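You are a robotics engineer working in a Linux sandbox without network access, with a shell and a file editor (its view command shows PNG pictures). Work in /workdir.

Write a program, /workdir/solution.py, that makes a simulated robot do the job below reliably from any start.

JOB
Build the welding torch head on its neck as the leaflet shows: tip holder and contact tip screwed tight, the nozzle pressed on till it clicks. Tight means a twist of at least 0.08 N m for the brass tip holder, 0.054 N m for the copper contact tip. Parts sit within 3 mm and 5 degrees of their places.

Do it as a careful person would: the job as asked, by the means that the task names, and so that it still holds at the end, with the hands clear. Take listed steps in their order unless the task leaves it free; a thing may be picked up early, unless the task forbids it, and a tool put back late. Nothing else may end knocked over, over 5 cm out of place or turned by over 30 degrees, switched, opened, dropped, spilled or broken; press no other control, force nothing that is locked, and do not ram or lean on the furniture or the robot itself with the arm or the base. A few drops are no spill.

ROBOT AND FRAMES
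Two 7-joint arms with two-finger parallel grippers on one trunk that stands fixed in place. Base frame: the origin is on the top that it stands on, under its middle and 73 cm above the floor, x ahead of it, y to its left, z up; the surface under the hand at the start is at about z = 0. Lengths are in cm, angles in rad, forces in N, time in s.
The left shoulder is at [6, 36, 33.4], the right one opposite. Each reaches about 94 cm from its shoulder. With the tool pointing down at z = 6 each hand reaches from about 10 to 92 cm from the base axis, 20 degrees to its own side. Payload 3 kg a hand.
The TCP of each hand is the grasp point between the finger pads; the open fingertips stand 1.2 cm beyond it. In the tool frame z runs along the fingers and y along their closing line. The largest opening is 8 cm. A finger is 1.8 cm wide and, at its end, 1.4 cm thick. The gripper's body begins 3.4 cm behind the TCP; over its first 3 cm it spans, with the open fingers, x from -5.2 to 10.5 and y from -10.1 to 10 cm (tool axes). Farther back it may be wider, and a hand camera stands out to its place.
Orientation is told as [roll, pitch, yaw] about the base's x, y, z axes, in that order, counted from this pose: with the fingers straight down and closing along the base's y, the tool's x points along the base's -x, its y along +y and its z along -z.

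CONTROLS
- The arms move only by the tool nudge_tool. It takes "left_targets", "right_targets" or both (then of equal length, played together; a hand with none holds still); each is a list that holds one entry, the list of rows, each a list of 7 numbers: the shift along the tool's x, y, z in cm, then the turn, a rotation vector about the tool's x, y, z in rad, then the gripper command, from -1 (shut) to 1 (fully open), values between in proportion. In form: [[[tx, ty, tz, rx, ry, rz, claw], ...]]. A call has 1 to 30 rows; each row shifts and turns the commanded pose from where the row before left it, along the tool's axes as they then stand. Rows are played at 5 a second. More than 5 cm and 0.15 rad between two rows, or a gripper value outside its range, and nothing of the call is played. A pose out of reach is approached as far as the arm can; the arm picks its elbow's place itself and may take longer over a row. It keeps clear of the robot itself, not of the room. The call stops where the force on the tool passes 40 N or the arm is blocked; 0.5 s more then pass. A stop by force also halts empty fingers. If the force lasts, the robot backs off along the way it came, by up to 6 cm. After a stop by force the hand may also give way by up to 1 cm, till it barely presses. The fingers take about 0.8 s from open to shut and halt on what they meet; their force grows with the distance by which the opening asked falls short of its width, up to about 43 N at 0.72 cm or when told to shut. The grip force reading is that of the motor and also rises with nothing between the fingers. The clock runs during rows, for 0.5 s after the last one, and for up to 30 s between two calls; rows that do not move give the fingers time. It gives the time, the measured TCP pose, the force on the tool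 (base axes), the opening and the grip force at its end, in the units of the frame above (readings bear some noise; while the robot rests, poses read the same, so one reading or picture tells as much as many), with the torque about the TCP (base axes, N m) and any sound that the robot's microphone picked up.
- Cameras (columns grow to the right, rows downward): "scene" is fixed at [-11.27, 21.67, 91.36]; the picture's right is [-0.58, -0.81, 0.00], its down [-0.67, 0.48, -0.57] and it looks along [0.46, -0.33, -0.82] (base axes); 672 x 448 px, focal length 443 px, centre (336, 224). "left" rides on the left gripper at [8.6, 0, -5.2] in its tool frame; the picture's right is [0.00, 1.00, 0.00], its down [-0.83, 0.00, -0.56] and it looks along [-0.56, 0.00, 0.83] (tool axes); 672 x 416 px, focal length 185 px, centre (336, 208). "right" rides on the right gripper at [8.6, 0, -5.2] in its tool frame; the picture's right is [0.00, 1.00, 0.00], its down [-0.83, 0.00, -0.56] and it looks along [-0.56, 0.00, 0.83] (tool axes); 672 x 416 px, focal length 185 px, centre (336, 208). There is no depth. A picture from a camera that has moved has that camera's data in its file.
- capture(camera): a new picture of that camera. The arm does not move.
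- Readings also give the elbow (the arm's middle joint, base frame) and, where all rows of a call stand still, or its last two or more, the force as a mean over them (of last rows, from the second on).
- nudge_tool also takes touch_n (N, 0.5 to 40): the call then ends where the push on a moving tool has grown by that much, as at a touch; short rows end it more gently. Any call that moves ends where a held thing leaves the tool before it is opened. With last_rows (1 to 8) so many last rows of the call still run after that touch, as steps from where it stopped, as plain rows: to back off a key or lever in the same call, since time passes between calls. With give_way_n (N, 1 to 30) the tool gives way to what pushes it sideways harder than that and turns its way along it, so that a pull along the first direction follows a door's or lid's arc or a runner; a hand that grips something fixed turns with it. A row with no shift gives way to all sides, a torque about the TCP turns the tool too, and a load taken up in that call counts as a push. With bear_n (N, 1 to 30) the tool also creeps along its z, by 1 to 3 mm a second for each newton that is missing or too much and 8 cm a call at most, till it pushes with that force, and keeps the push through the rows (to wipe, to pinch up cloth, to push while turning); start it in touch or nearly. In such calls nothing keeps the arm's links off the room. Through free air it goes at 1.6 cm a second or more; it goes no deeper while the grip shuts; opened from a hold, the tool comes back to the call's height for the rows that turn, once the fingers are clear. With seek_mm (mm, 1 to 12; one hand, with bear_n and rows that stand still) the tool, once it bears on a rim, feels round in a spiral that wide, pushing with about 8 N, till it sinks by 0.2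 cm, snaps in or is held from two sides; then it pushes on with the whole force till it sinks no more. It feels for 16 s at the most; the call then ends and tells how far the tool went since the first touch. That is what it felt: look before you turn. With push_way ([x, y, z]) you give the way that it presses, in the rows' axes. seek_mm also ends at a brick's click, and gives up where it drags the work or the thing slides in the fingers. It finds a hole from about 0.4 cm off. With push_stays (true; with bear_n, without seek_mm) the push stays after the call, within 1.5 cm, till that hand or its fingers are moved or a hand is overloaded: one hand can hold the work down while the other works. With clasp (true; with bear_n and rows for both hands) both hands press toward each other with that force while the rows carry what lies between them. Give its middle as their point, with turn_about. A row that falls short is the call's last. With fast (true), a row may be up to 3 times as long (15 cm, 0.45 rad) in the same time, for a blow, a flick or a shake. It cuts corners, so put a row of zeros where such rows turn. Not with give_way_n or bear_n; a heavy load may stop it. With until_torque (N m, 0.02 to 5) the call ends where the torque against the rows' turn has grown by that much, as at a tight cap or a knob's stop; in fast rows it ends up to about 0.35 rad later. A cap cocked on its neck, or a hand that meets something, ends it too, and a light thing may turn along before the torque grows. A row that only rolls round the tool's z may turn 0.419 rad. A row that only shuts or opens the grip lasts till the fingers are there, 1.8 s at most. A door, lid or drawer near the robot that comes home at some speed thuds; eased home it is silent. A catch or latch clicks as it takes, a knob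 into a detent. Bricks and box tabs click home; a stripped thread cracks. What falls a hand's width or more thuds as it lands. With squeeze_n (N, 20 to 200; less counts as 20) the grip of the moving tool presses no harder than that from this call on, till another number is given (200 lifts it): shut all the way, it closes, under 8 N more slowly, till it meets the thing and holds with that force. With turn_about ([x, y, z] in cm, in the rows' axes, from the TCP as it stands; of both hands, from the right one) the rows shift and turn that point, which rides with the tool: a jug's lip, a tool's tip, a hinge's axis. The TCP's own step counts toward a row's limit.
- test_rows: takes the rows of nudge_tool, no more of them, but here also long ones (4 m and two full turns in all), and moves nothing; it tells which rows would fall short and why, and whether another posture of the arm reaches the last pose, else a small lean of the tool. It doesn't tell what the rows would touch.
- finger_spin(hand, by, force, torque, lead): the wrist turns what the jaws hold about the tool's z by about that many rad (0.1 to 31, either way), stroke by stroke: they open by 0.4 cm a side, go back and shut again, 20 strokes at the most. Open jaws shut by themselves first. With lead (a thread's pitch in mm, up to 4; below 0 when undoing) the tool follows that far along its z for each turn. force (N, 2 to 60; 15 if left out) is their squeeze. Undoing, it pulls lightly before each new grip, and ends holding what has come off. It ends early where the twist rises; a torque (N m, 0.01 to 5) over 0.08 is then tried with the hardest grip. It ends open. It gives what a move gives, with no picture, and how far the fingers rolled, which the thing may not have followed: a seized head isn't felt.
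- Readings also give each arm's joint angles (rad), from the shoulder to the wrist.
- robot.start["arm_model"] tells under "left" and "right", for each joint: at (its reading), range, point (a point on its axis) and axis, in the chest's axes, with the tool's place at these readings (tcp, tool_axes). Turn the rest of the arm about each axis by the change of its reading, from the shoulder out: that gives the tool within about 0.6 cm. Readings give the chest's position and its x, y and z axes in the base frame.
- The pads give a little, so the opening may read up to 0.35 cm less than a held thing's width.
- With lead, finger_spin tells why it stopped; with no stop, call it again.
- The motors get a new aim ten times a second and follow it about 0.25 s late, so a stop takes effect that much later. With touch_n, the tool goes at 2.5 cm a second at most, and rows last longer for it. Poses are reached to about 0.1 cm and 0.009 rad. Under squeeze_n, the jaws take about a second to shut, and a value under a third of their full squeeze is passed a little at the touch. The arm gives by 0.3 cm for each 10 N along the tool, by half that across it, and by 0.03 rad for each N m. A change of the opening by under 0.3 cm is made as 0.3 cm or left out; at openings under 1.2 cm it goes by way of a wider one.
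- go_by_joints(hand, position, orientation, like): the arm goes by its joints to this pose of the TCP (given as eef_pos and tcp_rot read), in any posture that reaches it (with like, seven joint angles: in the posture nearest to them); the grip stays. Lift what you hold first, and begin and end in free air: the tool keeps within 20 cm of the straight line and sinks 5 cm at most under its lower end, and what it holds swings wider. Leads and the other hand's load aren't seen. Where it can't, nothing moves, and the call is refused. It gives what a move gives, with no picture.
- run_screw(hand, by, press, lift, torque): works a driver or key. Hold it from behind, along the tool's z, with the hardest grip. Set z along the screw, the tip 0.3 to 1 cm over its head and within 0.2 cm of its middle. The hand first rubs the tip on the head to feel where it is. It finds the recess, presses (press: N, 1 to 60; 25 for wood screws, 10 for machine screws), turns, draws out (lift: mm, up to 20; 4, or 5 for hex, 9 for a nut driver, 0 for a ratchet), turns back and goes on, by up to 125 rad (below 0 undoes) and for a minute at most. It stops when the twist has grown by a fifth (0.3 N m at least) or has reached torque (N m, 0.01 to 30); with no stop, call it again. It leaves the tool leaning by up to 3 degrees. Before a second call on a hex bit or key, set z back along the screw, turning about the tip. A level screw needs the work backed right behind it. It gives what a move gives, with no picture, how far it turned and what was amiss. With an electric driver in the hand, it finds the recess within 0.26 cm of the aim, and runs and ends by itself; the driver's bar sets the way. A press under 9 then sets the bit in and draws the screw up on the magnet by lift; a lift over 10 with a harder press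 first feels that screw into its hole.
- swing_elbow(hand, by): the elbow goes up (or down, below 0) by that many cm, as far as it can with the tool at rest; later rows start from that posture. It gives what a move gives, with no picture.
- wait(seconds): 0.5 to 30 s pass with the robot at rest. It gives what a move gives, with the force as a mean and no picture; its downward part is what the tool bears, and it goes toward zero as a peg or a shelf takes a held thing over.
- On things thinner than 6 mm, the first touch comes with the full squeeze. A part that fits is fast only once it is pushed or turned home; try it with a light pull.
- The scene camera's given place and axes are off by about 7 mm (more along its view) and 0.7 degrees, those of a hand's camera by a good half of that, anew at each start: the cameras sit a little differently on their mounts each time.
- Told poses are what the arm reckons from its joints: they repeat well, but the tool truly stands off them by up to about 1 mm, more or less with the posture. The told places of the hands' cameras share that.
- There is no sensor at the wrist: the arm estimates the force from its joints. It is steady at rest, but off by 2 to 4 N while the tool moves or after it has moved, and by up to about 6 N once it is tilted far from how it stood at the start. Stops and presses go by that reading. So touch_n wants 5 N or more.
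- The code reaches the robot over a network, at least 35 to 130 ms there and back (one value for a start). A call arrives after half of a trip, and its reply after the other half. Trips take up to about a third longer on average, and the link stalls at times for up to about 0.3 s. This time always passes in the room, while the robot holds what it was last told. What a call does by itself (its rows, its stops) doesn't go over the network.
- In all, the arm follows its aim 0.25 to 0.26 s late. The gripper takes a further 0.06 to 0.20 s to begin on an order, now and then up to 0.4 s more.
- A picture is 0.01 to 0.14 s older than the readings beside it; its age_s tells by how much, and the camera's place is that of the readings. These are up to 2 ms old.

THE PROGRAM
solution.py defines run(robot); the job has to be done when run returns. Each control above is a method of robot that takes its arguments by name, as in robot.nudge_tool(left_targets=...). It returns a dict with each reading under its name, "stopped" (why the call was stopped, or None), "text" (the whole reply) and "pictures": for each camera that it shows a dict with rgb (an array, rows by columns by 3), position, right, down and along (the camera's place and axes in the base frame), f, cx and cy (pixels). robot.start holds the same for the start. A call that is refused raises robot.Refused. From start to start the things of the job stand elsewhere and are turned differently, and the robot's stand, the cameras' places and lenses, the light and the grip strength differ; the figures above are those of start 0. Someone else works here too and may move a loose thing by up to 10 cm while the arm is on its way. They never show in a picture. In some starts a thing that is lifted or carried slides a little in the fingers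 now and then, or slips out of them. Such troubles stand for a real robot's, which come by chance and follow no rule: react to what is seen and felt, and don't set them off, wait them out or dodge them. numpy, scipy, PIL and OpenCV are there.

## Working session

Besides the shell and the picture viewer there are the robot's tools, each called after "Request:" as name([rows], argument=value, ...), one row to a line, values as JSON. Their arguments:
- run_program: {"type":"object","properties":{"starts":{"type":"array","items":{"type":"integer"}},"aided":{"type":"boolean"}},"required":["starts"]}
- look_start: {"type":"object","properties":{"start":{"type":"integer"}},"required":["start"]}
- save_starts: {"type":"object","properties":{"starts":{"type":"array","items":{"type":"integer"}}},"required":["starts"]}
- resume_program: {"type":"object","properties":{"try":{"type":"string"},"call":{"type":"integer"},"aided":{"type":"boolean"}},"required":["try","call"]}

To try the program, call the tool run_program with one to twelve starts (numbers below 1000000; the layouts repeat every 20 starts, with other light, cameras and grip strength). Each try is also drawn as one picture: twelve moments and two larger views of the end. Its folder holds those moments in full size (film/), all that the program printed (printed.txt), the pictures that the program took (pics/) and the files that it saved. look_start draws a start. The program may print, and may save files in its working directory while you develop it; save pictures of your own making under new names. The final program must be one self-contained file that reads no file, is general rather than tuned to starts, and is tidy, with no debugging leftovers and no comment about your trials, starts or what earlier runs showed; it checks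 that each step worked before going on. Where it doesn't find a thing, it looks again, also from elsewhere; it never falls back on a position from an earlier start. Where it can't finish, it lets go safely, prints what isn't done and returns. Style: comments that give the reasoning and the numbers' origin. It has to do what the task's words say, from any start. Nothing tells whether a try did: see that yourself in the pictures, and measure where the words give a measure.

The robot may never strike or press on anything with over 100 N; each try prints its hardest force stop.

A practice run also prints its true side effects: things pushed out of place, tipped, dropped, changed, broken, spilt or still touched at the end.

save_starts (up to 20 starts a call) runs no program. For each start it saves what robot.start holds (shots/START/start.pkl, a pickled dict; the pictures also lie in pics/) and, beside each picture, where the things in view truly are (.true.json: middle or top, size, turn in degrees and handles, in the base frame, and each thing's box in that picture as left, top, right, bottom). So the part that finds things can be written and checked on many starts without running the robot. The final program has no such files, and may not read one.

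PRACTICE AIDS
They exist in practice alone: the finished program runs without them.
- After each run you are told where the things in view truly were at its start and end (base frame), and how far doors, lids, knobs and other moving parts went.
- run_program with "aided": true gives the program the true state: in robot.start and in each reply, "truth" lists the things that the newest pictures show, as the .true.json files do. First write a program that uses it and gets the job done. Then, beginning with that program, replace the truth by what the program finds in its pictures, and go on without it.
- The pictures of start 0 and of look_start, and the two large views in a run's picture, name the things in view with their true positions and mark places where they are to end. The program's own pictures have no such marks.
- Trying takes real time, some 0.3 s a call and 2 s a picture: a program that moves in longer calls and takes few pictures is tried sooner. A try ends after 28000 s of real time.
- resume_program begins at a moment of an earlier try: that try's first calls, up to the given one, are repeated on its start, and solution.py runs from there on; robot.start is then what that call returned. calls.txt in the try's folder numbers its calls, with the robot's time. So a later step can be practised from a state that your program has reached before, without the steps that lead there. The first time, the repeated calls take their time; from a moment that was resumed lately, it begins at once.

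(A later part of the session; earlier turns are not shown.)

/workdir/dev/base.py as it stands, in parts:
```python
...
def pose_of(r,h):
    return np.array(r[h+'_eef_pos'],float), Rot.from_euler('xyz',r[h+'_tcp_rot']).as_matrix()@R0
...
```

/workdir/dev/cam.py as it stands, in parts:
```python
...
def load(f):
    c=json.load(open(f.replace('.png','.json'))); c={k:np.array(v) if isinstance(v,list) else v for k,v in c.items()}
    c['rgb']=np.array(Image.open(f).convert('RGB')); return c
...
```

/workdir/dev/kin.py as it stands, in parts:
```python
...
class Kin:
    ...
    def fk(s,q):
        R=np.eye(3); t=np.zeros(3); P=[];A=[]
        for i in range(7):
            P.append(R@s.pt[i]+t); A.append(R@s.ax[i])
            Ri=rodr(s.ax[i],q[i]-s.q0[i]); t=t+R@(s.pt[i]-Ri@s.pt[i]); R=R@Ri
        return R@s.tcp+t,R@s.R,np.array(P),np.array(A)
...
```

Request:
run_program(starts=[10,16,3,11,18], aided=true)

```text
start 10: the program ran to its end; ended at 78 s after 58 calls; force stops 0; side effects: none; picture: runs/007_start10/film.png
truly, at the start (base frame, cm): insulator ring middle [34.7, 23.9, 0.6], turned 117.0 degrees; gas diffuser middle [25.8, -3.8, 1.1], turned -11.0 degrees; brass tip holder middle [24.4, 22.4, 0.7], turned -123.0 degrees; copper contact tip middle [40.7, 1.9, 0.5], turned -86.0 degrees; gas nozzle middle [13.8, 19.3, 1.2], turned 30.0 degrees; torch head leaflet middle [57.8, 14.4, 13.3], turned -99.0 degrees; striped capacitor middle [42.0, -16.5, 3.5], turned -90.0 degrees; striped capacitor middle [35.0, -16.5, 3.5], turned 0.0 degrees; board relay middle [42.5, -22.9, 2.1], turned 0.0 degrees; pink parts pad middle [35.0, -19.5, 0.6], turned -90.0 degrees; board relay middle [35.5, -22.9, 2.1], turned 0.0 degrees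; striped capacitor middle [28.0, -16.5, 3.5], turned 180.0 degrees
truly, at the end (base frame, cm): insulator ring middle [34.7, 23.9, 0.6], turned 117.0 degrees; gas diffuser middle [25.8, -3.8, 1.1], turned -11.0 degrees; brass tip holder middle [24.4, 22.4, 0.7], turned -123.0 degrees; copper contact tip middle [40.7, 1.9, 0.5], turned -86.0 degrees; gas nozzle middle [13.8, 19.3, 1.2], turned 30.0 degrees; grey parts pad middle [35.0, -60.5, 1.1], turned -90.0 degrees; fan housing middle [36.0, -80.5, 2.1], turned -90.0 degrees; power board leaflet middle [62.4, -40.0, 13.3], turned -90.0 degrees
.464, 2.752, 0.03, 0.407, -0.567] t 35.6
go left [38.5 12.  10.5] err [0.02 0.05 0.09] [0.005 0.    0.004] None F [-1.7, 2.0, 1.1] q [0.225, 0.075, 0.393, 2.712, -0.093, 0.363, 0.707] t 38.2
go left [32.  3. 30.] err [-0.18  0.12 -0.08] [-0.007 -0.007 -0.003] None F [-1.7, 1.7, -2.9] q [0.346, -0.415, 0.541, 2.534, 0.253, 0.974, 0.702] t 40.0
go left [36. 58. 40.] err [ 0.03 -0.11  0.23] [ 0.002  0.004 -0.   ] None F [-0.4, 0.9, -0.7] q [-0.162, -0.642, -0.38, 2.45, -0.237, 1.307, -0.108] t 43.2
go right [32. -3. 26.] err [0.08 0.04 0.06] [-0.005  0.    -0.007] None F [1.7, 1.6, -0.3] q [0.51, -0.305, 0.394, 2.574, 0.148, 0.859, 0.798] t 46.4
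grip right -1 open 0.0 gf 30.1 F [0.6, 0.3, 0.8] None
grip right 0 open 4.0 gf 0.1 F [0.8, 0.0, 0.7] None
grip right 1 open 8.01 gf 0.2 F [0.7, 0.3, 0.7] None
go right [37. 12. 20.] err [-0.1   0.08  0.02] [-0.004  0.004  0.   ] None F [0.0, 1.4, 2.9] q [0.518, 0.229, 0.539, 2.22, -0.789, 0.672, 1.651] t 52.0
go right [37. 12. 20.] err [ 0.   -0.07 -0.02] [0.007 0.003 0.01 ] None F [0.2, 2.0, -0.5] q [0.241, 0.326, 0.777, 2.121, -0.309, 0.803, 0.4] t 54.2
go right [37. 12. 20.] err [0.08 0.02 0.01] [-0.002 -0.006 -0.014] None F [0.7, 1.1, -0.6] q [0.499, 0.272, 0.511, 2.119, -0.195, 0.791, 1.946] t 57.3
go right [34. 18. 24.] err [-0.11  0.    0.02] [-0.001 -0.002  0.011] None F [3.0, 1.6, 0.2] q [0.389, 0.211, 0.684, 2.269, -0.339, 0.302, 0.977] t 59.9
go right [34.  6. 24.] err [-0.02 -0.04  0.04] [-0.001  0.003 -0.003] None F [0.2, 0.7, 0.6] q [0.539, 0.145, 0.569, 2.136, -0.44, 1.19, 1.691] t 62.2
go right [37.  12.  12.5] err [ 0.06  0.03 -0.03] [-0.005  0.004 -0.003] None F [0.5, 1.4, 2.8] q [0.396, 0.464, 0.602, 2.121, -0.417, 0.677, 1.283] t 63.7
go right [37.  12.  12.5] err [-0.04  0.01 -0.07] [ 0.004 -0.005 -0.001] None F [0.1, 0.4, 2.3] q [0.195, 0.546, 0.808, 2.117, -0.613, 0.719, 0.211] t 66.3
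go right [37.  12.  12.5] err [-0.07 -0.02 -0.04] [0.005 0.005 0.001] None F [-0.3, 1.4, 0.5] q [1.274, 0.393, -0.274, 2.145, 0.188, 0.625, 2.065] t 70.7
go right [38.5 12.  10.5] err [ 0.    0.01 -0.04] [-0.005 -0.003  0.004] None F [-0.5, 0.4, 1.8] q [1.031, 0.442, -0.054, 2.108, 0.03, 0.595, 0.955] t 73.2
go right [32. -3. 30.] err [-0.04 -0.04 -0.12] [ 0.005  0.004 -0.005] None F [-0.4, 0.8, 0.6] q [0.97, -0.351, -0.066, 2.532, -0.021, 0.956, 0.925] t 75.2
go right [ 36. -58.  40.] err [-0.04  0.06  0.24] [ 0.001 -0.006  0.   ] None F [0.8, 0.9, 1.8] q [0.419, -0.92, -0.784, 2.417, -0.595, 1.484, 0.232] t 78.4

start 16: the program ran to its end; ended at 77 s after 58 calls; force stops 0; side effects: none; picture: runs/007_start16/film.png
truly, at the start (base frame, cm): insulator ring middle [33.3, 12.8, 0.6], turned -171.0 degrees; gas diffuser middle [43.2, -7.1, 1.1], turned 24.0 degrees; brass tip holder middle [43.5, -13.4, 0.7], turned 93.0 degrees; copper contact tip middle [28.8, 5.9, 0.5], turned -26.0 degrees; gas nozzle middle [21.7, 3.0, 1.2], turned -86.0 degrees; striped capacitor middle [42.0, -26.5, 3.5], turned -90.0 degrees; board relay middle [42.5, -32.9, 2.1], turned 0.0 degrees; striped capacitor middle [35.0, -26.5, 3.5], turned 0.0 degrees; torch head leaflet middle [58.2, 3.8, 13.3], turned -91.0 degrees; board relay middle [35.5, -32.9, 2.1], turned 0.0 degrees; pink parts pad middle [35.0, -29.5, 0.6], turned -90.0 degrees; striped capacitor middle [28.0, -26.5, 3.5], turned -180.0 degrees; power board leaflet middle [62.4, -50.0, 13.3], turned -90.0 degrees; ring choke middle [28.0, -32.9, 2.6], turned 0.0 degrees; contact tip rack middle [26.0, -4.5, 0.6], turned -90.0 degrees
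truly, at the end (base frame, cm): insulator ring middle [33.3, 12.8, 0.6], turned -171.0 degrees; gas diffuser middle [43.2, -7.1, 1.1], turned 24.0 degrees; brass tip holder middle [43.5, -13.4, 0.7], turned 93.0 degrees; copper contact tip middle [28.8, 5.9, 0.5], turned -26.0 degrees; gas nozzle middle [21.7, 3.0, 1.2], turned -86.0 degrees; grey parts pad middle [35.0, -70.5, 1.1], turned -90.0 degrees; power board leaflet middle [62.4, -50.0, 13.3], turned -90.0 degrees
459, 2.529, -0.15, 0.483, -0.265] t 34.3
go left [38.5  2.  10.5] err [0.03 0.04 0.04] [-0.002 -0.     0.013] None F [0.3, 1.2, -1.4] q [0.518, 0.216, 0.269, 2.498, -0.131, 0.436, 0.913] t 36.7
go left [32.  3. 30.] err [-0.07  0.11  0.01] [-0.005  0.    -0.007] None F [-0.6, 0.6, -3.5] q [0.562, -0.374, 0.328, 2.532, 0.147, 0.965, 0.778] t 38.4
go left [36. 58. 40.] err [-0.05 -0.15  0.21] [ 0.     0.    -0.002] None F [0.9, 1.0, -1.1] q [0.04, -0.707, -0.538, 2.445, -0.349, 1.344, -0.005] t 41.5
go right [32. -3. 26.] err [-0.09 -0.03  0.22] [0.004 0.002 0.001] None F [-1.3, 1.1, 2.0] q [0.321, -0.347, 0.583, 2.578, 0.251, 0.871, 0.71] t 45.7
grip right -1 open 0.0 gf 20.0 F [-1.3, 1.1, 1.9] None
grip right 0 open 4.0 gf 0.0 F [-1.3, 1.1, 1.9] None
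grip right 1 open 8.0 gf 0.0 F [-1.2, 1.1, 1.9] None
go right [37.  2. 20.] err [ 0.05 -0.05  0.03] [-0.002 -0.003 -0.006] None F [-0.2, 1.8, 0.0] q [-0.047, -0.033, 0.962, 2.534, -0.684, 0.471, 1.513] t 51.4
go right [37.  2. 20.] err [-0.02 -0.01  0.  ] [0.006 0.001 0.003] None F [1.2, 2.6, 1.2] q [0.016, 0.044, 0.867, 2.414, -0.044, 0.696, 0.113] t 53.5
go right [37.  2. 20.] err [-0.07 -0.01  0.02] [-0.007 -0.003 -0.001] None F [-0.8, 1.3, 2.2] q [0.106, 0.042, 0.78, 2.41, -0.056, 0.707, 1.73] t 56.6
go right [34.  8. 24.] err [ 0.06 -0.01  0.03] [0.001 0.002 0.005] None F [0.8, 0.5, 0.9] q [0.319, -0.075, 0.719, 2.557, 0.347, 0.234, 0.375] t 59.0
go right [34. -4. 24.] err [-0.1   0.01  0.08] [ 0.     0.001 -0.004] None F [-0.4, 2.8, 0.6] q [-0.15, -0.283, 1.121, 2.457, -0.14, 1.012, 1.365] t 61.3
go right [37.   2.  12.5] err [ 0.02  0.03 -0.13] [-0.002  0.002  0.003] None F [0.3, 2.0, 2.2] q [-0.164, 0.4, 0.997, 2.398, -0.607, 0.609, 1.311] t 62.7
go right [37.   2.  12.5] err [ 0.03  0.05 -0.01] [ 0.001 -0.004  0.004] None F [1.6, 2.0, 1.4] q [-0.346, 0.567, 1.178, 2.374, -0.852, 0.723, 0.271] t 65.2
go right [37.   2.  12.5] err [ 0.03 -0.01  0.07] [ 0.005  0.002 -0.008] None F [0.0, 2.2, 1.4] q [0.927, 0.197, -0.04, 2.435, 0.026, 0.506, 2.072] t 69.7
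go right [38.5  2.  10.5] err [-0.04 -0.04 -0.04] [ 0.    -0.002  0.007] None F [-0.2, 1.2, 2.0] q [0.728, 0.274, 0.127, 2.4, -0.077, 0.471, 0.911] t 72.1
go right [32. -3. 30.] err [0.03 0.08 0.01] [ 0.     0.002 -0.005] None F [2.0, 1.6, 1.1] q [0.728, -0.349, 0.171, 2.522, 0.072, 0.965, 0.853] t 74.1
go right [ 36. -58.  40.] err [0.06 0.12 0.09] [0.005 0.003 0.005] None F [-0.4, 1.8, 1.8] q [0.227, -0.784, -0.672, 2.433, -0.459, 1.396, 0.096] t 77.3

start 3: the program ran to its end; ended at 79 s after 58 calls; force stops 0; side effects: none; picture: runs/007_start3/film.png
truly, at the start (base frame, cm): insulator ring middle [35.2, -5.9, 0.6], turned 22.0 degrees; gas diffuser middle [27.0, -7.7, 1.1], turned 127.0 degrees; brass tip holder middle [35.0, 24.9, 0.7], turned -82.0 degrees; copper contact tip middle [44.6, 4.2, 0.5], turned 16.0 degrees; gas nozzle middle [19.5, -5.5, 1.2], turned -11.0 degrees; torch head leaflet middle [60.0, 8.1, 13.3], turned -84.0 degrees; striped capacitor middle [42.0, -21.5, 3.5], turned -90.0 degrees; board relay middle [42.5, -27.9, 2.1], turned 0.0 degrees; striped capacitor middle [35.0, -21.5, 3.5], turned 0.0 degrees; board relay middle [35.5, -27.9, 2.1], turned 0.0 degrees; pink parts pad middle [35.0, -24.5, 0.6], turned -90.0 degrees; power board leaflet middle [62.4, -45.0, 13.3], turned -90.0 degrees; striped capacitor middle [28.0, -21.5, 3.5], turned -180.0 degrees; ring choke middle [28.0, -27.9, 2.6], turned 0.0 degrees; contact tip rack middle [26.0, 0.5, 0.6], turned -90.0 degrees
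truly, at the end (base frame, cm): insulator ring middle [35.2, -5.9, 0.6], turned 22.0 degrees; gas diffuser middle [27.0, -7.7, 1.1], turned 127.0 degrees; brass tip holder middle [35.0, 24.9, 0.7], turned -82.0 degrees; copper contact tip middle [44.6, 4.2, 0.5], turned 16.0 degrees; gas nozzle middle [19.5, -5.5, 1.2], turned -11.0 degrees; grey parts pad middle [35.0, -65.5, 1.1], turned -90.0 degrees; power board leaflet middle [62.4, -45.0, 13.3], turned -90.0 degrees
.073, 0.436, -0.408] t 36.1
go left [38.5  7.  10.5] err [-0.02  0.02 -0.08] [0.002 0.    0.008] None F [-0.2, 0.6, 0.4] q [0.332, 0.15, 0.372, 2.611, -0.145, 0.394, 0.843] t 38.6
go left [32.  3. 30.] err [-0.01  0.07  0.  ] [ 0.002 -0.002  0.   ] None F [0.3, 1.2, -0.5] q [0.436, -0.387, 0.452, 2.525, 0.197, 0.977, 0.747] t 40.3
go left [36. 58. 40.] err [ 0.11 -0.03 -0.12] [-0.011  0.002 -0.009] None F [0.7, 0.3, -0.2] q [-0.089, -0.653, -0.445, 2.45, -0.265, 1.312, -0.091] t 43.5
go right [32. -3. 26.] err [-0.08  0.04  0.26] [-0.003  0.    -0.002] None F [-0.5, 0.1, 0.5] q [0.401, -0.328, 0.504, 2.573, 0.202, 0.871, 0.754] t 46.6
grip right -1 open 0.0 gf 34.8 F [-1.2, 1.2, 0.8] None
grip right 0 open 3.99 gf 0.1 F [-1.1, 1.1, 0.8] None
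grip right 1 open 7.99 gf 0.0 F [-1.1, 1.1, 0.9] None
go right [37.  7. 20.] err [-0.12 -0.05  0.  ] [0.006 0.    0.007] None F [0.9, 0.5, 0.6] q [0.344, 0.105, 0.639, 2.389, -0.778, 0.565, 1.613] t 52.8
go right [37.  7. 20.] err [0.05 0.   0.04] [-0.002  0.005 -0.004] None F [-0.4, -1.0, -0.5] q [0.157, 0.19, 0.792, 2.267, -0.195, 0.754, 0.286] t 54.9
go right [37.  7. 20.] err [0.05 0.   0.  ] [ 0.001 -0.005 -0.002] None F [-0.6, -0.1, -1.4] q [0.353, 0.159, 0.595, 2.274, -0.14, 0.738, 1.848] t 57.9
go right [34. 13. 24.] err [-0.03  0.05  0.03] [-0.003 -0.001  0.002] None F [-0.4, 1.1, 1.7] q [0.297, 0.07, 0.745, 2.426, -0.066, 0.246, 0.742] t 60.7
go right [34.  1. 24.] err [ 0.04 -0.07  0.01] [ 0.003 -0.005 -0.006] None F [0.7, 1.4, -0.9] q [0.325, 0.0, 0.717, 2.302, -0.394, 1.11, 1.621] t 62.8
go right [37.   7.  12.5] err [-0.11  0.02 -0.03] [-0.005  0.003  0.007] None F [-1.0, 0.8, 0.9] q [0.202, 0.389, 0.723, 2.274, -0.447, 0.623, 1.253] t 64.3
go right [37.   7.  12.5] err [ 0.04 -0.07 -0.05] [ 0.003  0.008 -0.003] None F [1.1, 0.5, -0.9] q [-0.009, 0.49, 0.927, 2.26, -0.632, 0.675, 0.182] t 66.7
go right [37.   7.  12.5] err [ 0.02  0.01 -0.03] [ 0.001 -0.004 -0.002] None F [-1.9, -1.2, 0.2] q [1.162, 0.295, -0.208, 2.295, 0.108, 0.559, 2.073] t 71.2
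go right [38.5  7.  10.5] err [-0.04  0.01 -0.03] [0.    0.    0.002] None F [-1.2, 1.2, 1.2] q [0.92, 0.353, 0.003, 2.262, 0.0, 0.527, 0.922] t 73.6
go right [32. -3. 30.] err [-0.02 -0.02  0.  ] [ 0.     0.002 -0.002] None F [-0.9, 1.9, 0.4] q [0.925, -0.347, -0.023, 2.527, -0.007, 0.962, 0.911] t 76.3
go right [ 36. -58.  40.] err [-0.01  0.02  0.  ] [ 0.009 -0.003  0.   ] None F [-1.2, 2.0, 0.1] q [0.356, -0.871, -0.756, 2.426, -0.548, 1.449, 0.185] t 79.4

start 11: the program ran to its end; ended at 79 s after 58 calls; force stops 0; side effects: none; picture: runs/007_start11/film.png
truly, at the start (base frame, cm): insulator ring middle [12.5, 6.6, 0.6], turned 67.0 degrees; gas diffuser middle [37.0, -9.6, 1.1], turned -136.0 degrees; brass tip holder middle [42.4, 11.4, 0.7], turned 169.0 degrees; copper contact tip middle [32.5, 21.0, 0.5], turned -84.0 degrees; gas nozzle middle [21.1, 6.8, 1.2], turned 135.0 degrees; torch head leaflet middle [58.7, -6.0, 13.3], turned -92.0 degrees; striped capacitor middle [42.0, -26.5, 3.5], turned -90.0 degrees; striped capacitor middle [35.0, -26.5, 3.5], turned 0.0 degrees; board relay middle [42.5, -32.9, 2.1], turned 0.0 degrees; board relay middle [35.5, -32.9, 2.1], turned 0.0 degrees; pink parts pad middle [35.0, -29.5, 0.6], turned -90.0 degrees; striped capacitor middle [28.0, -26.5, 3.5], turned -180.0 degrees; power board leaflet middle [62.4, -50.0, 13.3], turned -90.0 degrees; ring choke middle [28.0, -32.9, 2.6], turned 0.0 degrees; contact tip rack middle [26.0, -4.5, 0.6], turned -90.0 degrees
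truly, at the end (base frame, cm): insulator ring middle [12.5, 6.6, 0.6], turned 67.0 degrees; gas diffuser middle [37.0, -9.6, 1.1], turned -136.0 degrees; brass tip holder middle [42.4, 11.4, 0.7], turned 169.0 degrees; copper contact tip middle [32.5, 21.0, 0.5], turned -84.0 degrees; gas nozzle middle [21.1, 6.8, 1.2], turned 135.0 degrees; grey parts pad middle [35.0, -70.5, 1.1], turned -90.0 degrees; power board leaflet middle [62.4, -50.0, 13.3], turned -90.0 degrees
485, -0.258] t 34.4
go left [38.5  2.  10.5] err [-0.01  0.08 -0.1 ] [ 0.    -0.002  0.009] None F [-0.6, -1.6, 0.5] q [0.485, 0.222, 0.3, 2.499, -0.157, 0.435, 0.929] t 36.8
go left [32.  3. 30.] err [0.01 0.11 0.06] [-0.007 -0.003 -0.004] None F [0.9, 0.4, -1.8] q [0.527, -0.379, 0.361, 2.532, 0.161, 0.965, 0.77] t 38.5
go left [36. 58. 40.] err [ 0.01 -0.16  0.17] [-0.005  0.006 -0.001] None F [0.6, 1.7, 0.4] q [0.016, -0.691, -0.52, 2.442, -0.328, 1.342, -0.021] t 41.8
go right [32. -3. 26.] err [-0.12  0.02  0.09] [-0.007 -0.002 -0.002] None F [-0.7, -2.1, 1.2] q [0.408, -0.325, 0.499, 2.576, 0.194, 0.866, 0.759] t 45.0
grip right -1 open 0.0 gf 21.9 F [-1.0, -2.2, 1.2] None
grip right 0 open 3.99 gf 0.1 F [-1.7, -2.2, 1.3] None
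grip right 1 open 7.99 gf 0.1 F [-1.8, -2.2, 1.3] None
go right [37.  2. 20.] err [-0.09  0.03  0.04] [0.002 0.002 0.003] None F [-1.1, -1.2, 1.9] q [0.12, -0.03, 0.794, 2.536, -0.682, 0.471, 1.504] t 51.2
go right [37.  2. 20.] err [ 0.06 -0.04 -0.05] [ 0.001 -0.001 -0.001] None F [-1.9, -0.8, 2.7] q [0.154, 0.04, 0.731, 2.412, -0.042, 0.696, 0.115] t 53.3
go right [37.  2. 20.] err [-0.05  0.15 -0.05] [ 0.005 -0.005 -0.003] None F [0.1, -0.7, 0.0] q [0.225, 0.04, 0.663, 2.414, -0.038, 0.691, 1.719] t 56.4
go right [34.  8. 24.] err [ 0.06 -0.07  0.01] [-0.005  0.001  0.005] None F [-1.5, -3.1, 1.3] q [0.4, -0.073, 0.632, 2.557, 0.302, 0.239, 0.412] t 58.9
go right [34. -4. 24.] err [-0.16  0.04 -0.06] [ 0.     0.    -0.002] None F [-0.5, 0.6, 0.5] q [0.052, -0.202, 0.925, 2.457, -0.244, 1.023, 1.447] t 61.9
go right [37.   2.  12.5] err [-0.02  0.02 -0.01] [-0.007  0.005 -0.002] None F [-0.7, -0.6, 1.9] q [0.016, 0.309, 0.831, 2.412, -0.433, 0.569, 1.196] t 63.4
go right [37.   2.  12.5] err [0.   0.05 0.04] [ 0.007 -0.001  0.006] None F [-2.0, -1.0, 1.3] q [-0.225, 0.431, 1.054, 2.398, -0.667, 0.621, 0.147] t 65.9
go right [37.   2.  12.5] err [0.03 0.02 0.01] [ 0.003 -0.002 -0.007] None F [-1.3, -0.2, -0.8] q [0.967, 0.199, -0.077, 2.436, 0.031, 0.503, 2.072] t 70.4
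go right [38.5  2.  10.5] err [-0.07 -0.02 -0.03] [-0.002 -0.002  0.005] None F [-1.4, -0.4, 2.1] q [0.764, 0.272, 0.094, 2.4, -0.061, 0.473, 0.904] t 73.0
go right [32. -3. 30.] err [0.08 0.05 0.13] [-0.002 -0.001  0.002] None F [0.2, -1.6, 0.6] q [0.763, -0.349, 0.136, 2.522, 0.054, 0.967, 0.859] t 75.5
go right [ 36. -58.  40.] err [-0.27 -0.03 -0.12] [ 0.005  0.006 -0.002] None F [-0.1, 0.3, 0.9] q [0.23, -0.796, -0.679, 2.438, -0.469, 1.401, 0.108] t 78.6

start 18: the program ran to its end; ended at 78 s after 58 calls; force stops 0; side effects: none; picture: runs/007_start18/film.png
truly, at the start (base frame, cm): insulator ring middle [38.5, 13.7, 0.6], turned -2.0 degrees; gas diffuser middle [39.4, 20.6, 1.1], turned 148.0 degrees; brass tip holder middle [34.9, -4.4, 0.7], turned -113.0 degrees; copper contact tip middle [26.9, 7.1, 0.5], turned 22.0 degrees; gas nozzle middle [18.0, 7.7, 1.2], turned 167.0 degrees; torch head leaflet middle [58.2, -3.6, 13.3], turned -91.0 degrees; striped capacitor middle [42.0, -26.5, 3.5], turned -90.0 degrees; striped capacitor middle [35.0, -26.5, 3.5], turned 0.0 degrees; board relay middle [42.5, -32.9, 2.1], turned 0.0 degrees; pink parts pad middle [35.0, -29.5, 0.6], turned -90.0 degrees; contact tip rack middle [26.0, -4.5, 0.6], turned -90.0 degrees
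truly, at the end (base frame, cm): insulator ring middle [38.5, 13.7, 0.6], turned -2.0 degrees; gas diffuser middle [39.4, 20.6, 1.1], turned 148.0 degrees; brass tip holder middle [34.9, -4.4, 0.7], turned -113.0 degrees; copper contact tip middle [26.9, 7.1, 0.5], turned 22.0 degrees; gas nozzle middle [18.0, 7.7, 1.2], turned 167.0 degrees; grey parts pad middle [35.0, -70.5, 1.1], turned -90.0 degrees; power board leaflet middle [62.4, -50.0, 13.3], turned -90.0 degrees
.48, -0.272] t 34.8
go left [38.5  2.  10.5] err [0.04 0.1  0.06] [-0.003 -0.004  0.007] None F [0.5, -1.1, -0.1] q [0.52, 0.215, 0.265, 2.503, -0.136, 0.429, 0.911] t 37.3
go left [32.  3. 30.] err [ 0.01 -0.06  0.05] [-0.002 -0.009 -0.004] None F [-0.7, -1.6, -0.3] q [0.564, -0.37, 0.332, 2.529, 0.138, 0.962, 0.794] t 39.0
go left [36. 58. 40.] err [-0.07 -0.02  0.17] [-0.005  0.009 -0.001] None F [0.9, -1.6, -0.4] q [0.047, -0.7, -0.545, 2.438, -0.349, 1.353, -0.007] t 42.2
go right [32. -3. 26.] err [-0.05  0.01  0.08] [-0.003  0.003 -0.005] None F [-3.5, 0.7, -1.4] q [0.415, -0.321, 0.489, 2.574, 0.197, 0.867, 0.759] t 45.3
grip right -1 open 0.0 gf 20.8 F [-3.8, 1.2, -1.3] None
grip right 0 open 4.0 gf 0.0 F [-3.1, 0.7, -1.0] None
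grip right 1 open 8.0 gf 0.0 F [-3.1, 0.7, -1.0] None
go right [37.  2. 20.] err [0.01 0.07 0.03] [-0.005 -0.001  0.   ] None F [-3.7, -0.3, 0.0] q [0.134, -0.023, 0.782, 2.529, -0.696, 0.483, 1.517] t 51.4
go right [37.  2. 20.] err [-0.06 -0.08 -0.01] [0.007 0.006 0.003] None F [-3.3, 0.0, -1.3] q [0.171, 0.035, 0.712, 2.417, -0.023, 0.695, 0.096] t 53.5
go right [37.  2. 20.] err [ 0.11  0.03 -0.03] [-0.004 -0.011  0.003] None F [-3.0, 0.8, -0.7] q [0.234, 0.038, 0.653, 2.412, -0.052, 0.696, 1.723] t 56.5
go right [34.  8. 24.] err [ 0.04 -0.01  0.05] [ 0.004  0.002 -0.001] None F [-3.3, 1.4, 1.3] q [0.419, -0.072, 0.618, 2.559, 0.323, 0.23, 0.4] t 59.0
go right [34. -4. 24.] err [-0.06  0.02 -0.03] [-0.002 -0.001 -0.003] None F [-3.7, 0.0, -0.7] q [0.056, -0.197, 0.92, 2.454, -0.251, 1.026, 1.454] t 61.8
go right [37.   2.  12.5] err [ 0.   -0.04  0.12] [-0.     0.003  0.002] None F [-1.2, -0.1, -0.8] q [0.016, 0.302, 0.827, 2.417, -0.419, 0.559, 1.182] t 64.0
go right [37.   2.  12.5] err [-0.04  0.01  0.03] [0.002 0.002 0.004] None F [-2.9, 1.3, -2.1] q [-0.199, 0.412, 1.031, 2.4, -0.63, 0.616, 0.126] t 66.5
go right [37.   2.  12.5] err [-0.05  0.02  0.01] [-0.003 -0.001 -0.006] None F [-3.2, 0.1, -0.2] q [0.956, 0.199, -0.066, 2.435, 0.023, 0.51, 2.079] t 70.9
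go right [38.5  2.  10.5] err [ 0.01 -0.11 -0.01] [0.002 0.004 0.005] None F [-2.4, 1.7, 0.7] q [0.745, 0.272, 0.108, 2.4, -0.056, 0.471, 0.895] t 73.3
go right [32. -3. 30.] err [-0.15  0.17  0.03] [-0.002 -0.005  0.002] None F [-2.0, 0.4, -0.5] q [0.787, -0.351, 0.12, 2.527, 0.044, 0.96, 0.873] t 75.0
go right [ 36. -58.  40.] err [-0.1  -0.12 -0.08] [ 0.006  0.003 -0.002] None F [-3.4, 0.0, 0.0] q [0.243, -0.796, -0.688, 2.433, -0.473, 1.401, 0.112] t 78.2
```

```bash
cd /workdir; ls runs/007_start10/; cat > dev/ba.py <<'EOF'
import pickle,numpy as np,cv2,sys
from scipy.spatial.transform import Rotation as Rot
from scipy.optimize import least_squares
np.set_printoptions(precision=3,suppress=True,linewidth=170)
def camR(c): 
    M=np.c_[c['right'],c['down'],c['along']]; return Rot.from_matrix(M).as_matrix()
def corrected(c,x):
    c=dict(c); R=camR(c); c['position']=c['position']+R@x[:3]; R=R@Rot.from_rotvec(x[3:6]).as_matrix()
    c['right'],c['down'],c['along']=R.T; return c
def ba(views,verbose=False):
    sift=cv2.SIFT_create(3000,contrastThreshold=0.02)
    F=[]
    for c in views:
        g=cv2.cvtColor(c['rgb'],cv2.COLOR_RGB2GRAY); g=cv2.resize(g,None,fx=2,fy=2,interpolation=cv2.INTER_CUBIC)
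        m=np.full(g.shape,255,np.uint8); m[2*355:]=0; m[2*255:,2*110:2*290]=0; m[2*255:,2*390:2*560]=0
        k,d=sift.detectAndCompute(g,m); F.append(((np.array([p.pt for p in k])-0.25+0.5)/2,d))
    I=[];J=[];A=[];Bv=[]
    for i in range(len(views)):
        for j in range(i):
            if np.linalg.norm(views[i]['position']-views[j]['position'])<2: continue
            ms=cv2.BFMatcher().knnMatch(F[i][1],F[j][1],k=2)
            for a,b in ms:
                if a.distance<0.7*b.distance: I.append(i);J.append(j);A.append(F[i][0][a.queryIdx]);Bv.append(F[j][0][a.trainIdx])
    I=np.array(I);J=np.array(J);A=np.array(A);Bv=np.array(Bv)
    Rs=np.array([camR(c) for c in views]);Ps=np.array([c['position'] for c in views]); f=views[0]['f']
    def res(x):
        R=Rs@Rot.from_rotvec(x[3:6]).as_matrix(); P=Ps+Rs@x[:3]
        if len(x)>7:
            e=x[7:].reshape(-1,6); R=Rot.from_rotvec(e[:,3:]).as_matrix()@R; P=P+e[:,:3]
        ff=f*(1+x[6])
        a=np.c_[(A-[336,208])/ff,np.ones(len(A))]; b=np.c_[(Bv-[336,208])/ff,np.ones(len(A))]
        da=np.einsum('nij,nj->ni',R[I],a); db=np.einsum('nij,nj->ni',R[J],b); t=P[I]-P[J]
        na=np.einsum('nji,nj->ni',R[I],np.cross(t,db)); nb=np.einsum('nji,nj->ni',R[J],np.cross(t,da))
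        return ff*np.sum(da*np.cross(t,db),1)/np.sqrt(np.sum(na[:,:2]**2,1)+np.sum(nb[:,:2]**2,1))
    n=len(views)
    x=np.zeros(7)
    for th in (12,3,1.2):
        keep=np.abs(res(x))<th
        x=least_squares(lambda x:np.r_[res(x)[keep],x[6]*1e4],x,loss='soft_l1',f_scale=0.3).x
    r0=np.median(np.abs(res(x)[keep]))
    x2=np.r_[x,np.zeros(6*n)]
    w=np.tile([1/0.015]*3+[1/0.0005]*3,n)
    def rr(x):
        r=res(x)[keep]/0.3; return np.r_[np.sign(r)*np.sqrt(2*(np.sqrt(1+r*r)-1)),x[7:]*w*2,x[6]*FW]
    x2=least_squares(rr,x2,x_scale='jac').x
    return x,x2,keep.sum(),r0,np.median(np.abs(res(x2)[keep]))
FW=1e5
if __name__=='__main__':
    out={}
    for s in (10,16,3,11,18):
        log=pickle.load(open(f'/workdir/runs/007_start{s}/log.pkl','rb'))
        for h in ('left','right'):
            V=[c for c in log if c['hand']==h and c['open']>7]
            x,x2,n,r0,r1=ba(V)
            p,R=V[3]['tool']; c=corrected(V[3],x2)
            print(s,h,n,round(r0,2),round(r1,2),x[:3],np.degrees(x[3:6]),'|',x2[:3],np.degrees(x2[3:6]),round(x2[6],4),'told',R.T@(V[3]['position']-p))
            out[s,h]=x2[:6]
    pickle.dump(out,open('/workdir/dev/ba.pkl','wb'))
EOF
time python3 dev/ba.py
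```

```text
calls.txt
film
film.png
log.pkl
pics
printed.txt
solution.py
10 left 1997 0.2 0.16 [ 0.038  0.027 -0.398] [ 0.068 -0.209 -0.105] | [ 0.031  0.044 -0.401] [ 0.08  -0.192 -0.114] -0.0 told [ 8.742  0.038 -5.175]
10 right 1667 0.21 0.18 [-0.027  0.075  0.069] [-0.16  -0.033 -0.378] | [-0.022  0.061  0.063] [-0.202 -0.057 -0.392] 0.0 told [ 8.729 -0.079 -5.204]
16 left 1865 0.18 0.16 [0.188 0.328 0.336] [-0.077 -0.082  0.474] | [0.195 0.32  0.342] [-0.089 -0.1    0.467] -0.0 told [ 8.718 -0.179 -5.154]
16 right 1862 0.21 0.19 [0.032 0.129 0.051] [-0.307 -0.193 -0.235] | [0.044 0.137 0.063] [-0.277 -0.198 -0.266] -0.0 told [ 8.583 -0.101 -5.23 ]
3 left 1562 0.23 0.18 [-0.25  -0.094  0.029] [0.094 0.063 0.326] | [-0.248 -0.073  0.026] [0.127 0.068 0.318] -0.0 told [ 8.544  0.079 -5.17 ]
3 right 1205 0.22 0.19 [ 0.18  -0.007  0.313] [-0.272 -0.334  0.537] | [ 0.175 -0.015  0.312] [-0.283 -0.311  0.529] -0.0 told [ 8.655  0.047 -5.216]
11 left 1323 0.25 0.24 [ 0.219 -0.095 -0.03 ] [ 0.524  0.338 -0.242] | [ 0.217 -0.111 -0.028] [ 0.496  0.323 -0.241] -0.0 told [ 8.807  0.083 -5.15 ]
11 right 1588 0.19 0.17 [0.102 0.29  0.382] [ 0.164 -0.237 -0.046] | [0.091 0.294 0.367] [ 0.141 -0.226 -0.062] -0.0 told [ 8.69  -0.067 -5.241]
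18 left 2006 0.23 0.18 [ 0.208  0.364 -0.049] [-0.059  0.268 -0.193] | [ 0.206  0.3   -0.014] [-0.055  0.246 -0.16 ] -0.0 told [ 8.47  -0.081 -5.145]
18 right 1698 0.3 0.22 [-0.35   0.147  0.334] [ 0.307 -0.056  0.201] | [-0.341  0.169  0.303] [ 0.268 -0.113  0.216] -0.0 told [ 8.549  0.047 -5.254]
real	1m20.936s
user	1m32.415s
sys	0m3.167s
```

```bash
cd /workdir; python3 - <<'EOF'
import sys; sys.path.insert(0,'dev')
from ba import *
for s in (18,3):
  log=pickle.load(open(f'runs/007_start{s}/log.pkl','rb'))
  for c in log[:14 if s==18 else 4]:
    p,R=c['tool']; print(c['hand'],c['open'],R.T@(c['position']-p),Rot.from_matrix(R.T@camR(c)).as_rotvec(),c['age_s'],c['f'])
for s in (10,16,3,11,18):
  log=pickle.load(open(f'runs/007_start{s}/log.pkl','rb'))
  for c in log:
    if c['open']<7:
      p,R=c['tool']; print(s,c['hand'],c['open'],R.T@(c['position']-p),R.T@c['along'])
EOF
```

```text
left 8.0 [ 8.527 -0.177 -5.139] [-0.465 -0.47   1.519] 0.112 185.2
left 0.0 [ 8.557 -0.177 -5.164] [-0.466 -0.466  1.519] 0.123 185.2
left 4.0 [ 8.596 -0.177 -5.154] [-0.466 -0.466  1.519] 0.105 185.2
left 8.0 [ 8.582 -0.16  -5.127] [-0.467 -0.468  1.519] 0.117 185.2
left 8.0 [ 8.725 -0.163 -5.123] [-0.469 -0.468  1.521] 0.115 185.2
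left 8.0 [ 8.47  -0.081 -5.145] [-0.467 -0.467  1.517] 0.109 185.2
left 8.0 [ 8.615 -0.186 -5.217] [-0.466 -0.466  1.522] 0.123 185.2
left 8.0 [ 8.516 -0.119 -5.079] [-0.468 -0.467  1.519] 0.128 185.2
left 8.0 [ 8.571 -0.16  -5.17 ] [-0.467 -0.468  1.519] 0.134 185.2
left 8.0 [ 8.801 -0.099 -5.13 ] [-0.468 -0.469  1.52 ] 0.135 185.2
left 8.0 [ 8.439 -0.02  -5.16 ] [-0.467 -0.467  1.518] 0.128 185.2
left 8.0 [ 8.531 -0.206 -5.144] [-0.467 -0.468  1.519] 0.132 185.2
right 8.0 [ 8.536 -0.008 -5.274] [-0.468 -0.465  1.519] 0.127 185.2
right 0.0 [ 8.526  0.008 -5.244] [-0.466 -0.467  1.519] 0.115 185.2
left 7.99 [ 8.541 -0.02  -5.133] [-0.465 -0.469  1.522] 0.036 185.2
left 0.0 [ 8.47  -0.023 -5.133] [-0.466 -0.469  1.52 ] 0.029 185.2
left 3.99 [ 8.48   0.017 -5.163] [-0.466 -0.469  1.52 ] 0.044 185.2
left 7.99 [ 8.519  0.02  -5.1  ] [-0.466 -0.467  1.52 ] 0.051 185.2
10 left 0.0 [ 8.711  0.107 -5.142] [-0.562 -0.     0.827]
10 left 4.0 [ 8.711  0.117 -5.142] [-0.562 -0.     0.827]
10 right 0.0 [ 8.68  -0.011 -5.247] [-0.561 -0.001  0.828]
10 right 4.0 [ 8.68  -0.001 -5.247] [-0.561 -0.001  0.828]
16 left 0.0 [ 8.79  -0.06  -5.147] [-0.562 -0.001  0.827]
16 left 4.0 [ 8.79  -0.06  -5.147] [-0.562 -0.001  0.827]
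16 right 0.0 [ 8.661 -0.131 -5.203] [-0.563  0.     0.826]
16 right 4.0 [ 8.671 -0.131 -5.203] [-0.563  0.     0.826]
3 left 0.0 [ 8.47  -0.023 -5.133] [-0.562 -0.002  0.827]
3 left 3.99 [ 8.48   0.017 -5.163] [-0.562 -0.002  0.827]
3 right 0.0 [ 8.63   0.063 -5.23 ] [-0.561 -0.001  0.828]
3 right 3.99 [ 8.62   0.063 -5.24 ] [-0.561 -0.001  0.828]
11 left 0.0 [ 8.731  0.173 -5.142] [-0.563  0.001  0.826]
11 left 3.99 [ 8.721  0.163 -5.132] [-0.563  0.001  0.826]
11 right 0.0 [ 8.72   0.02  -5.247] [-0.563  0.001  0.827]
11 right 3.99 [ 8.76   0.03  -5.248] [-0.563  0.001  0.827]
18 left 0.0 [ 8.557 -0.177 -5.164] [-0.561  0.     0.828]
18 left 4.0 [ 8.596 -0.177 -5.154] [-0.561  0.     0.828]
18 right 0.0 [ 8.526  0.008 -5.244] [-0.561 -0.001  0.828]
18 right 4.0 [ 8.526  0.008 -5.234] [-0.561 -0.001  0.828]
```

```bash
cd /workdir; python3 - <<'EOF'
import sys; sys.path.insert(0,'dev')
from ba import *
from kin import Kin
for s in (18,3,11):
  log=pickle.load(open(f'runs/007_start{s}/log.pkl','rb'))
  d=pickle.load(open(f'shots/{s}/start.pkl','rb'))
  for h in ('left','right'):
    V=[c for c in log if c['hand']==h]
    A=np.vstack([np.c_[c['tool'][1],np.eye(3)] for c in V]); b=np.hstack([c['position']-c['tool'][0] for c in V])
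    x=np.linalg.lstsq(A,b,rcond=None)[0]; r=(b-A@x).reshape(-1,3)
    K=Kin(d,h); e=np.array([K.fk(c['q'])[0]-c['tool'][0] for c in V])
    from base import pose_of
    p,R=pose_of(d,h)
    print(s,h,x,r.std(0),'start',d['pictures'][h]['position']-p-R@x[:3],'fk-told',e.mean(0),e.std(0))
EOF
```

```text
18 left [ 8.624  0.009 -5.168  0.058 -0.186 -0.018] [0.021 0.013 0.014] start [ 0.034 -0.199 -0.028] fk-told [-0.025  0.007 -0.034] [0.03  0.031 0.029]
18 right [ 8.637 -0.001 -5.192  0.097 -0.004  0.048] [0.021 0.022 0.022] start [ 0.117 -0.009  0.048] fk-told [-0.007  0.023  0.003] [0.039 0.028 0.025]
3 left [ 8.647 -0.002 -5.162  0.144  0.005 -0.014] [0.02  0.02  0.025] start [0.138 0.034 0.015] fk-told [ 0.005 -0.006  0.007] [0.022 0.035 0.04 ]
3 right [ 8.626 -0.001 -5.206  0.006  0.069  0.022] [0.036 0.022 0.013] start [-0.004  0.071  0.011] fk-told [ 0.026 -0.002  0.02 ] [0.026 0.019 0.032]
11 left [ 8.623  0.007 -5.205 -0.096  0.171 -0.053] [0.02  0.015 0.013] start [-0.097  0.156 -0.048] fk-told [-0.017 -0.006 -0.008] [0.019 0.03  0.025]
11 right [ 8.634  0.013 -5.13  -0.112 -0.013  0.106] [0.022 0.02  0.016] start [-0.116 -0.023  0.1  ] fk-told [-0.005  0.013  0.02 ] [0.03  0.029 0.035]
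```

```bash
cd /workdir; cat > dev/fing.py <<'EOF'
import sys; sys.path.insert(0,'/workdir/dev')
from ba import *
from scipy.ndimage import map_coordinates, gaussian_filter1d
CAM=np.array([8.63,0,-5.18]); a=np.arctan2(0.5618,0.8273)
CR=np.array([[0,1,0],[-np.cos(a),0,-np.sin(a)],[-np.sin(a),0,np.cos(a)]]).T
def mount(x): return CAM+CR@x[:3], CR@Rot.from_rotvec(x[3:6]).as_matrix()
def pj(x,P,f=185.2):
    p,R=mount(x); D=(P-p)@R; return D[...,:2]/D[...,2:]*f+[336,208]
BA=pickle.load(open('/workdir/dev/ba.pkl','rb'))
def views(s,h):
    log=pickle.load(open(f'/workdir/runs/007_start{s}/log.pkl','rb'))
    return [c for c in log if c['hand']==h]
if __name__=='__main__':
    rows=[]
    for s,h,i in [(16,'left',0),(18,'right',1)]:
        c=views(s,h)[i]; S=4
        im=cv2.resize(c['rgb'],None,fx=S,fy=S,interpolation=cv2.INTER_CUBIC); g=c['open']/2
        for sg in (1,-1):
            for x in (-.88,.88):
                for y in (0,.88):
                    for z in (-.6,1.2):
                        u=pj(BA[s,h],np.array([x,sg*(g+y),z]))*S; cv2.circle(im,(int(u[0]),int(u[1])),2,(255,0,0),-1)
        for y in np.arange(-11,11.1,1):
            u=pj(BA[s,h],np.array([2,y,-3.4]))*S; cv2.circle(im,(int(u[0]),int(u[1])),3,(255,0,0),-1)
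        rows.append(im[235*S:,:420*S])
    cv2.imwrite('/workdir/pics/v.png',np.vstack(rows)[...,::-1])
EOF
python3 dev/fing.py
```

```text
(no output)
```

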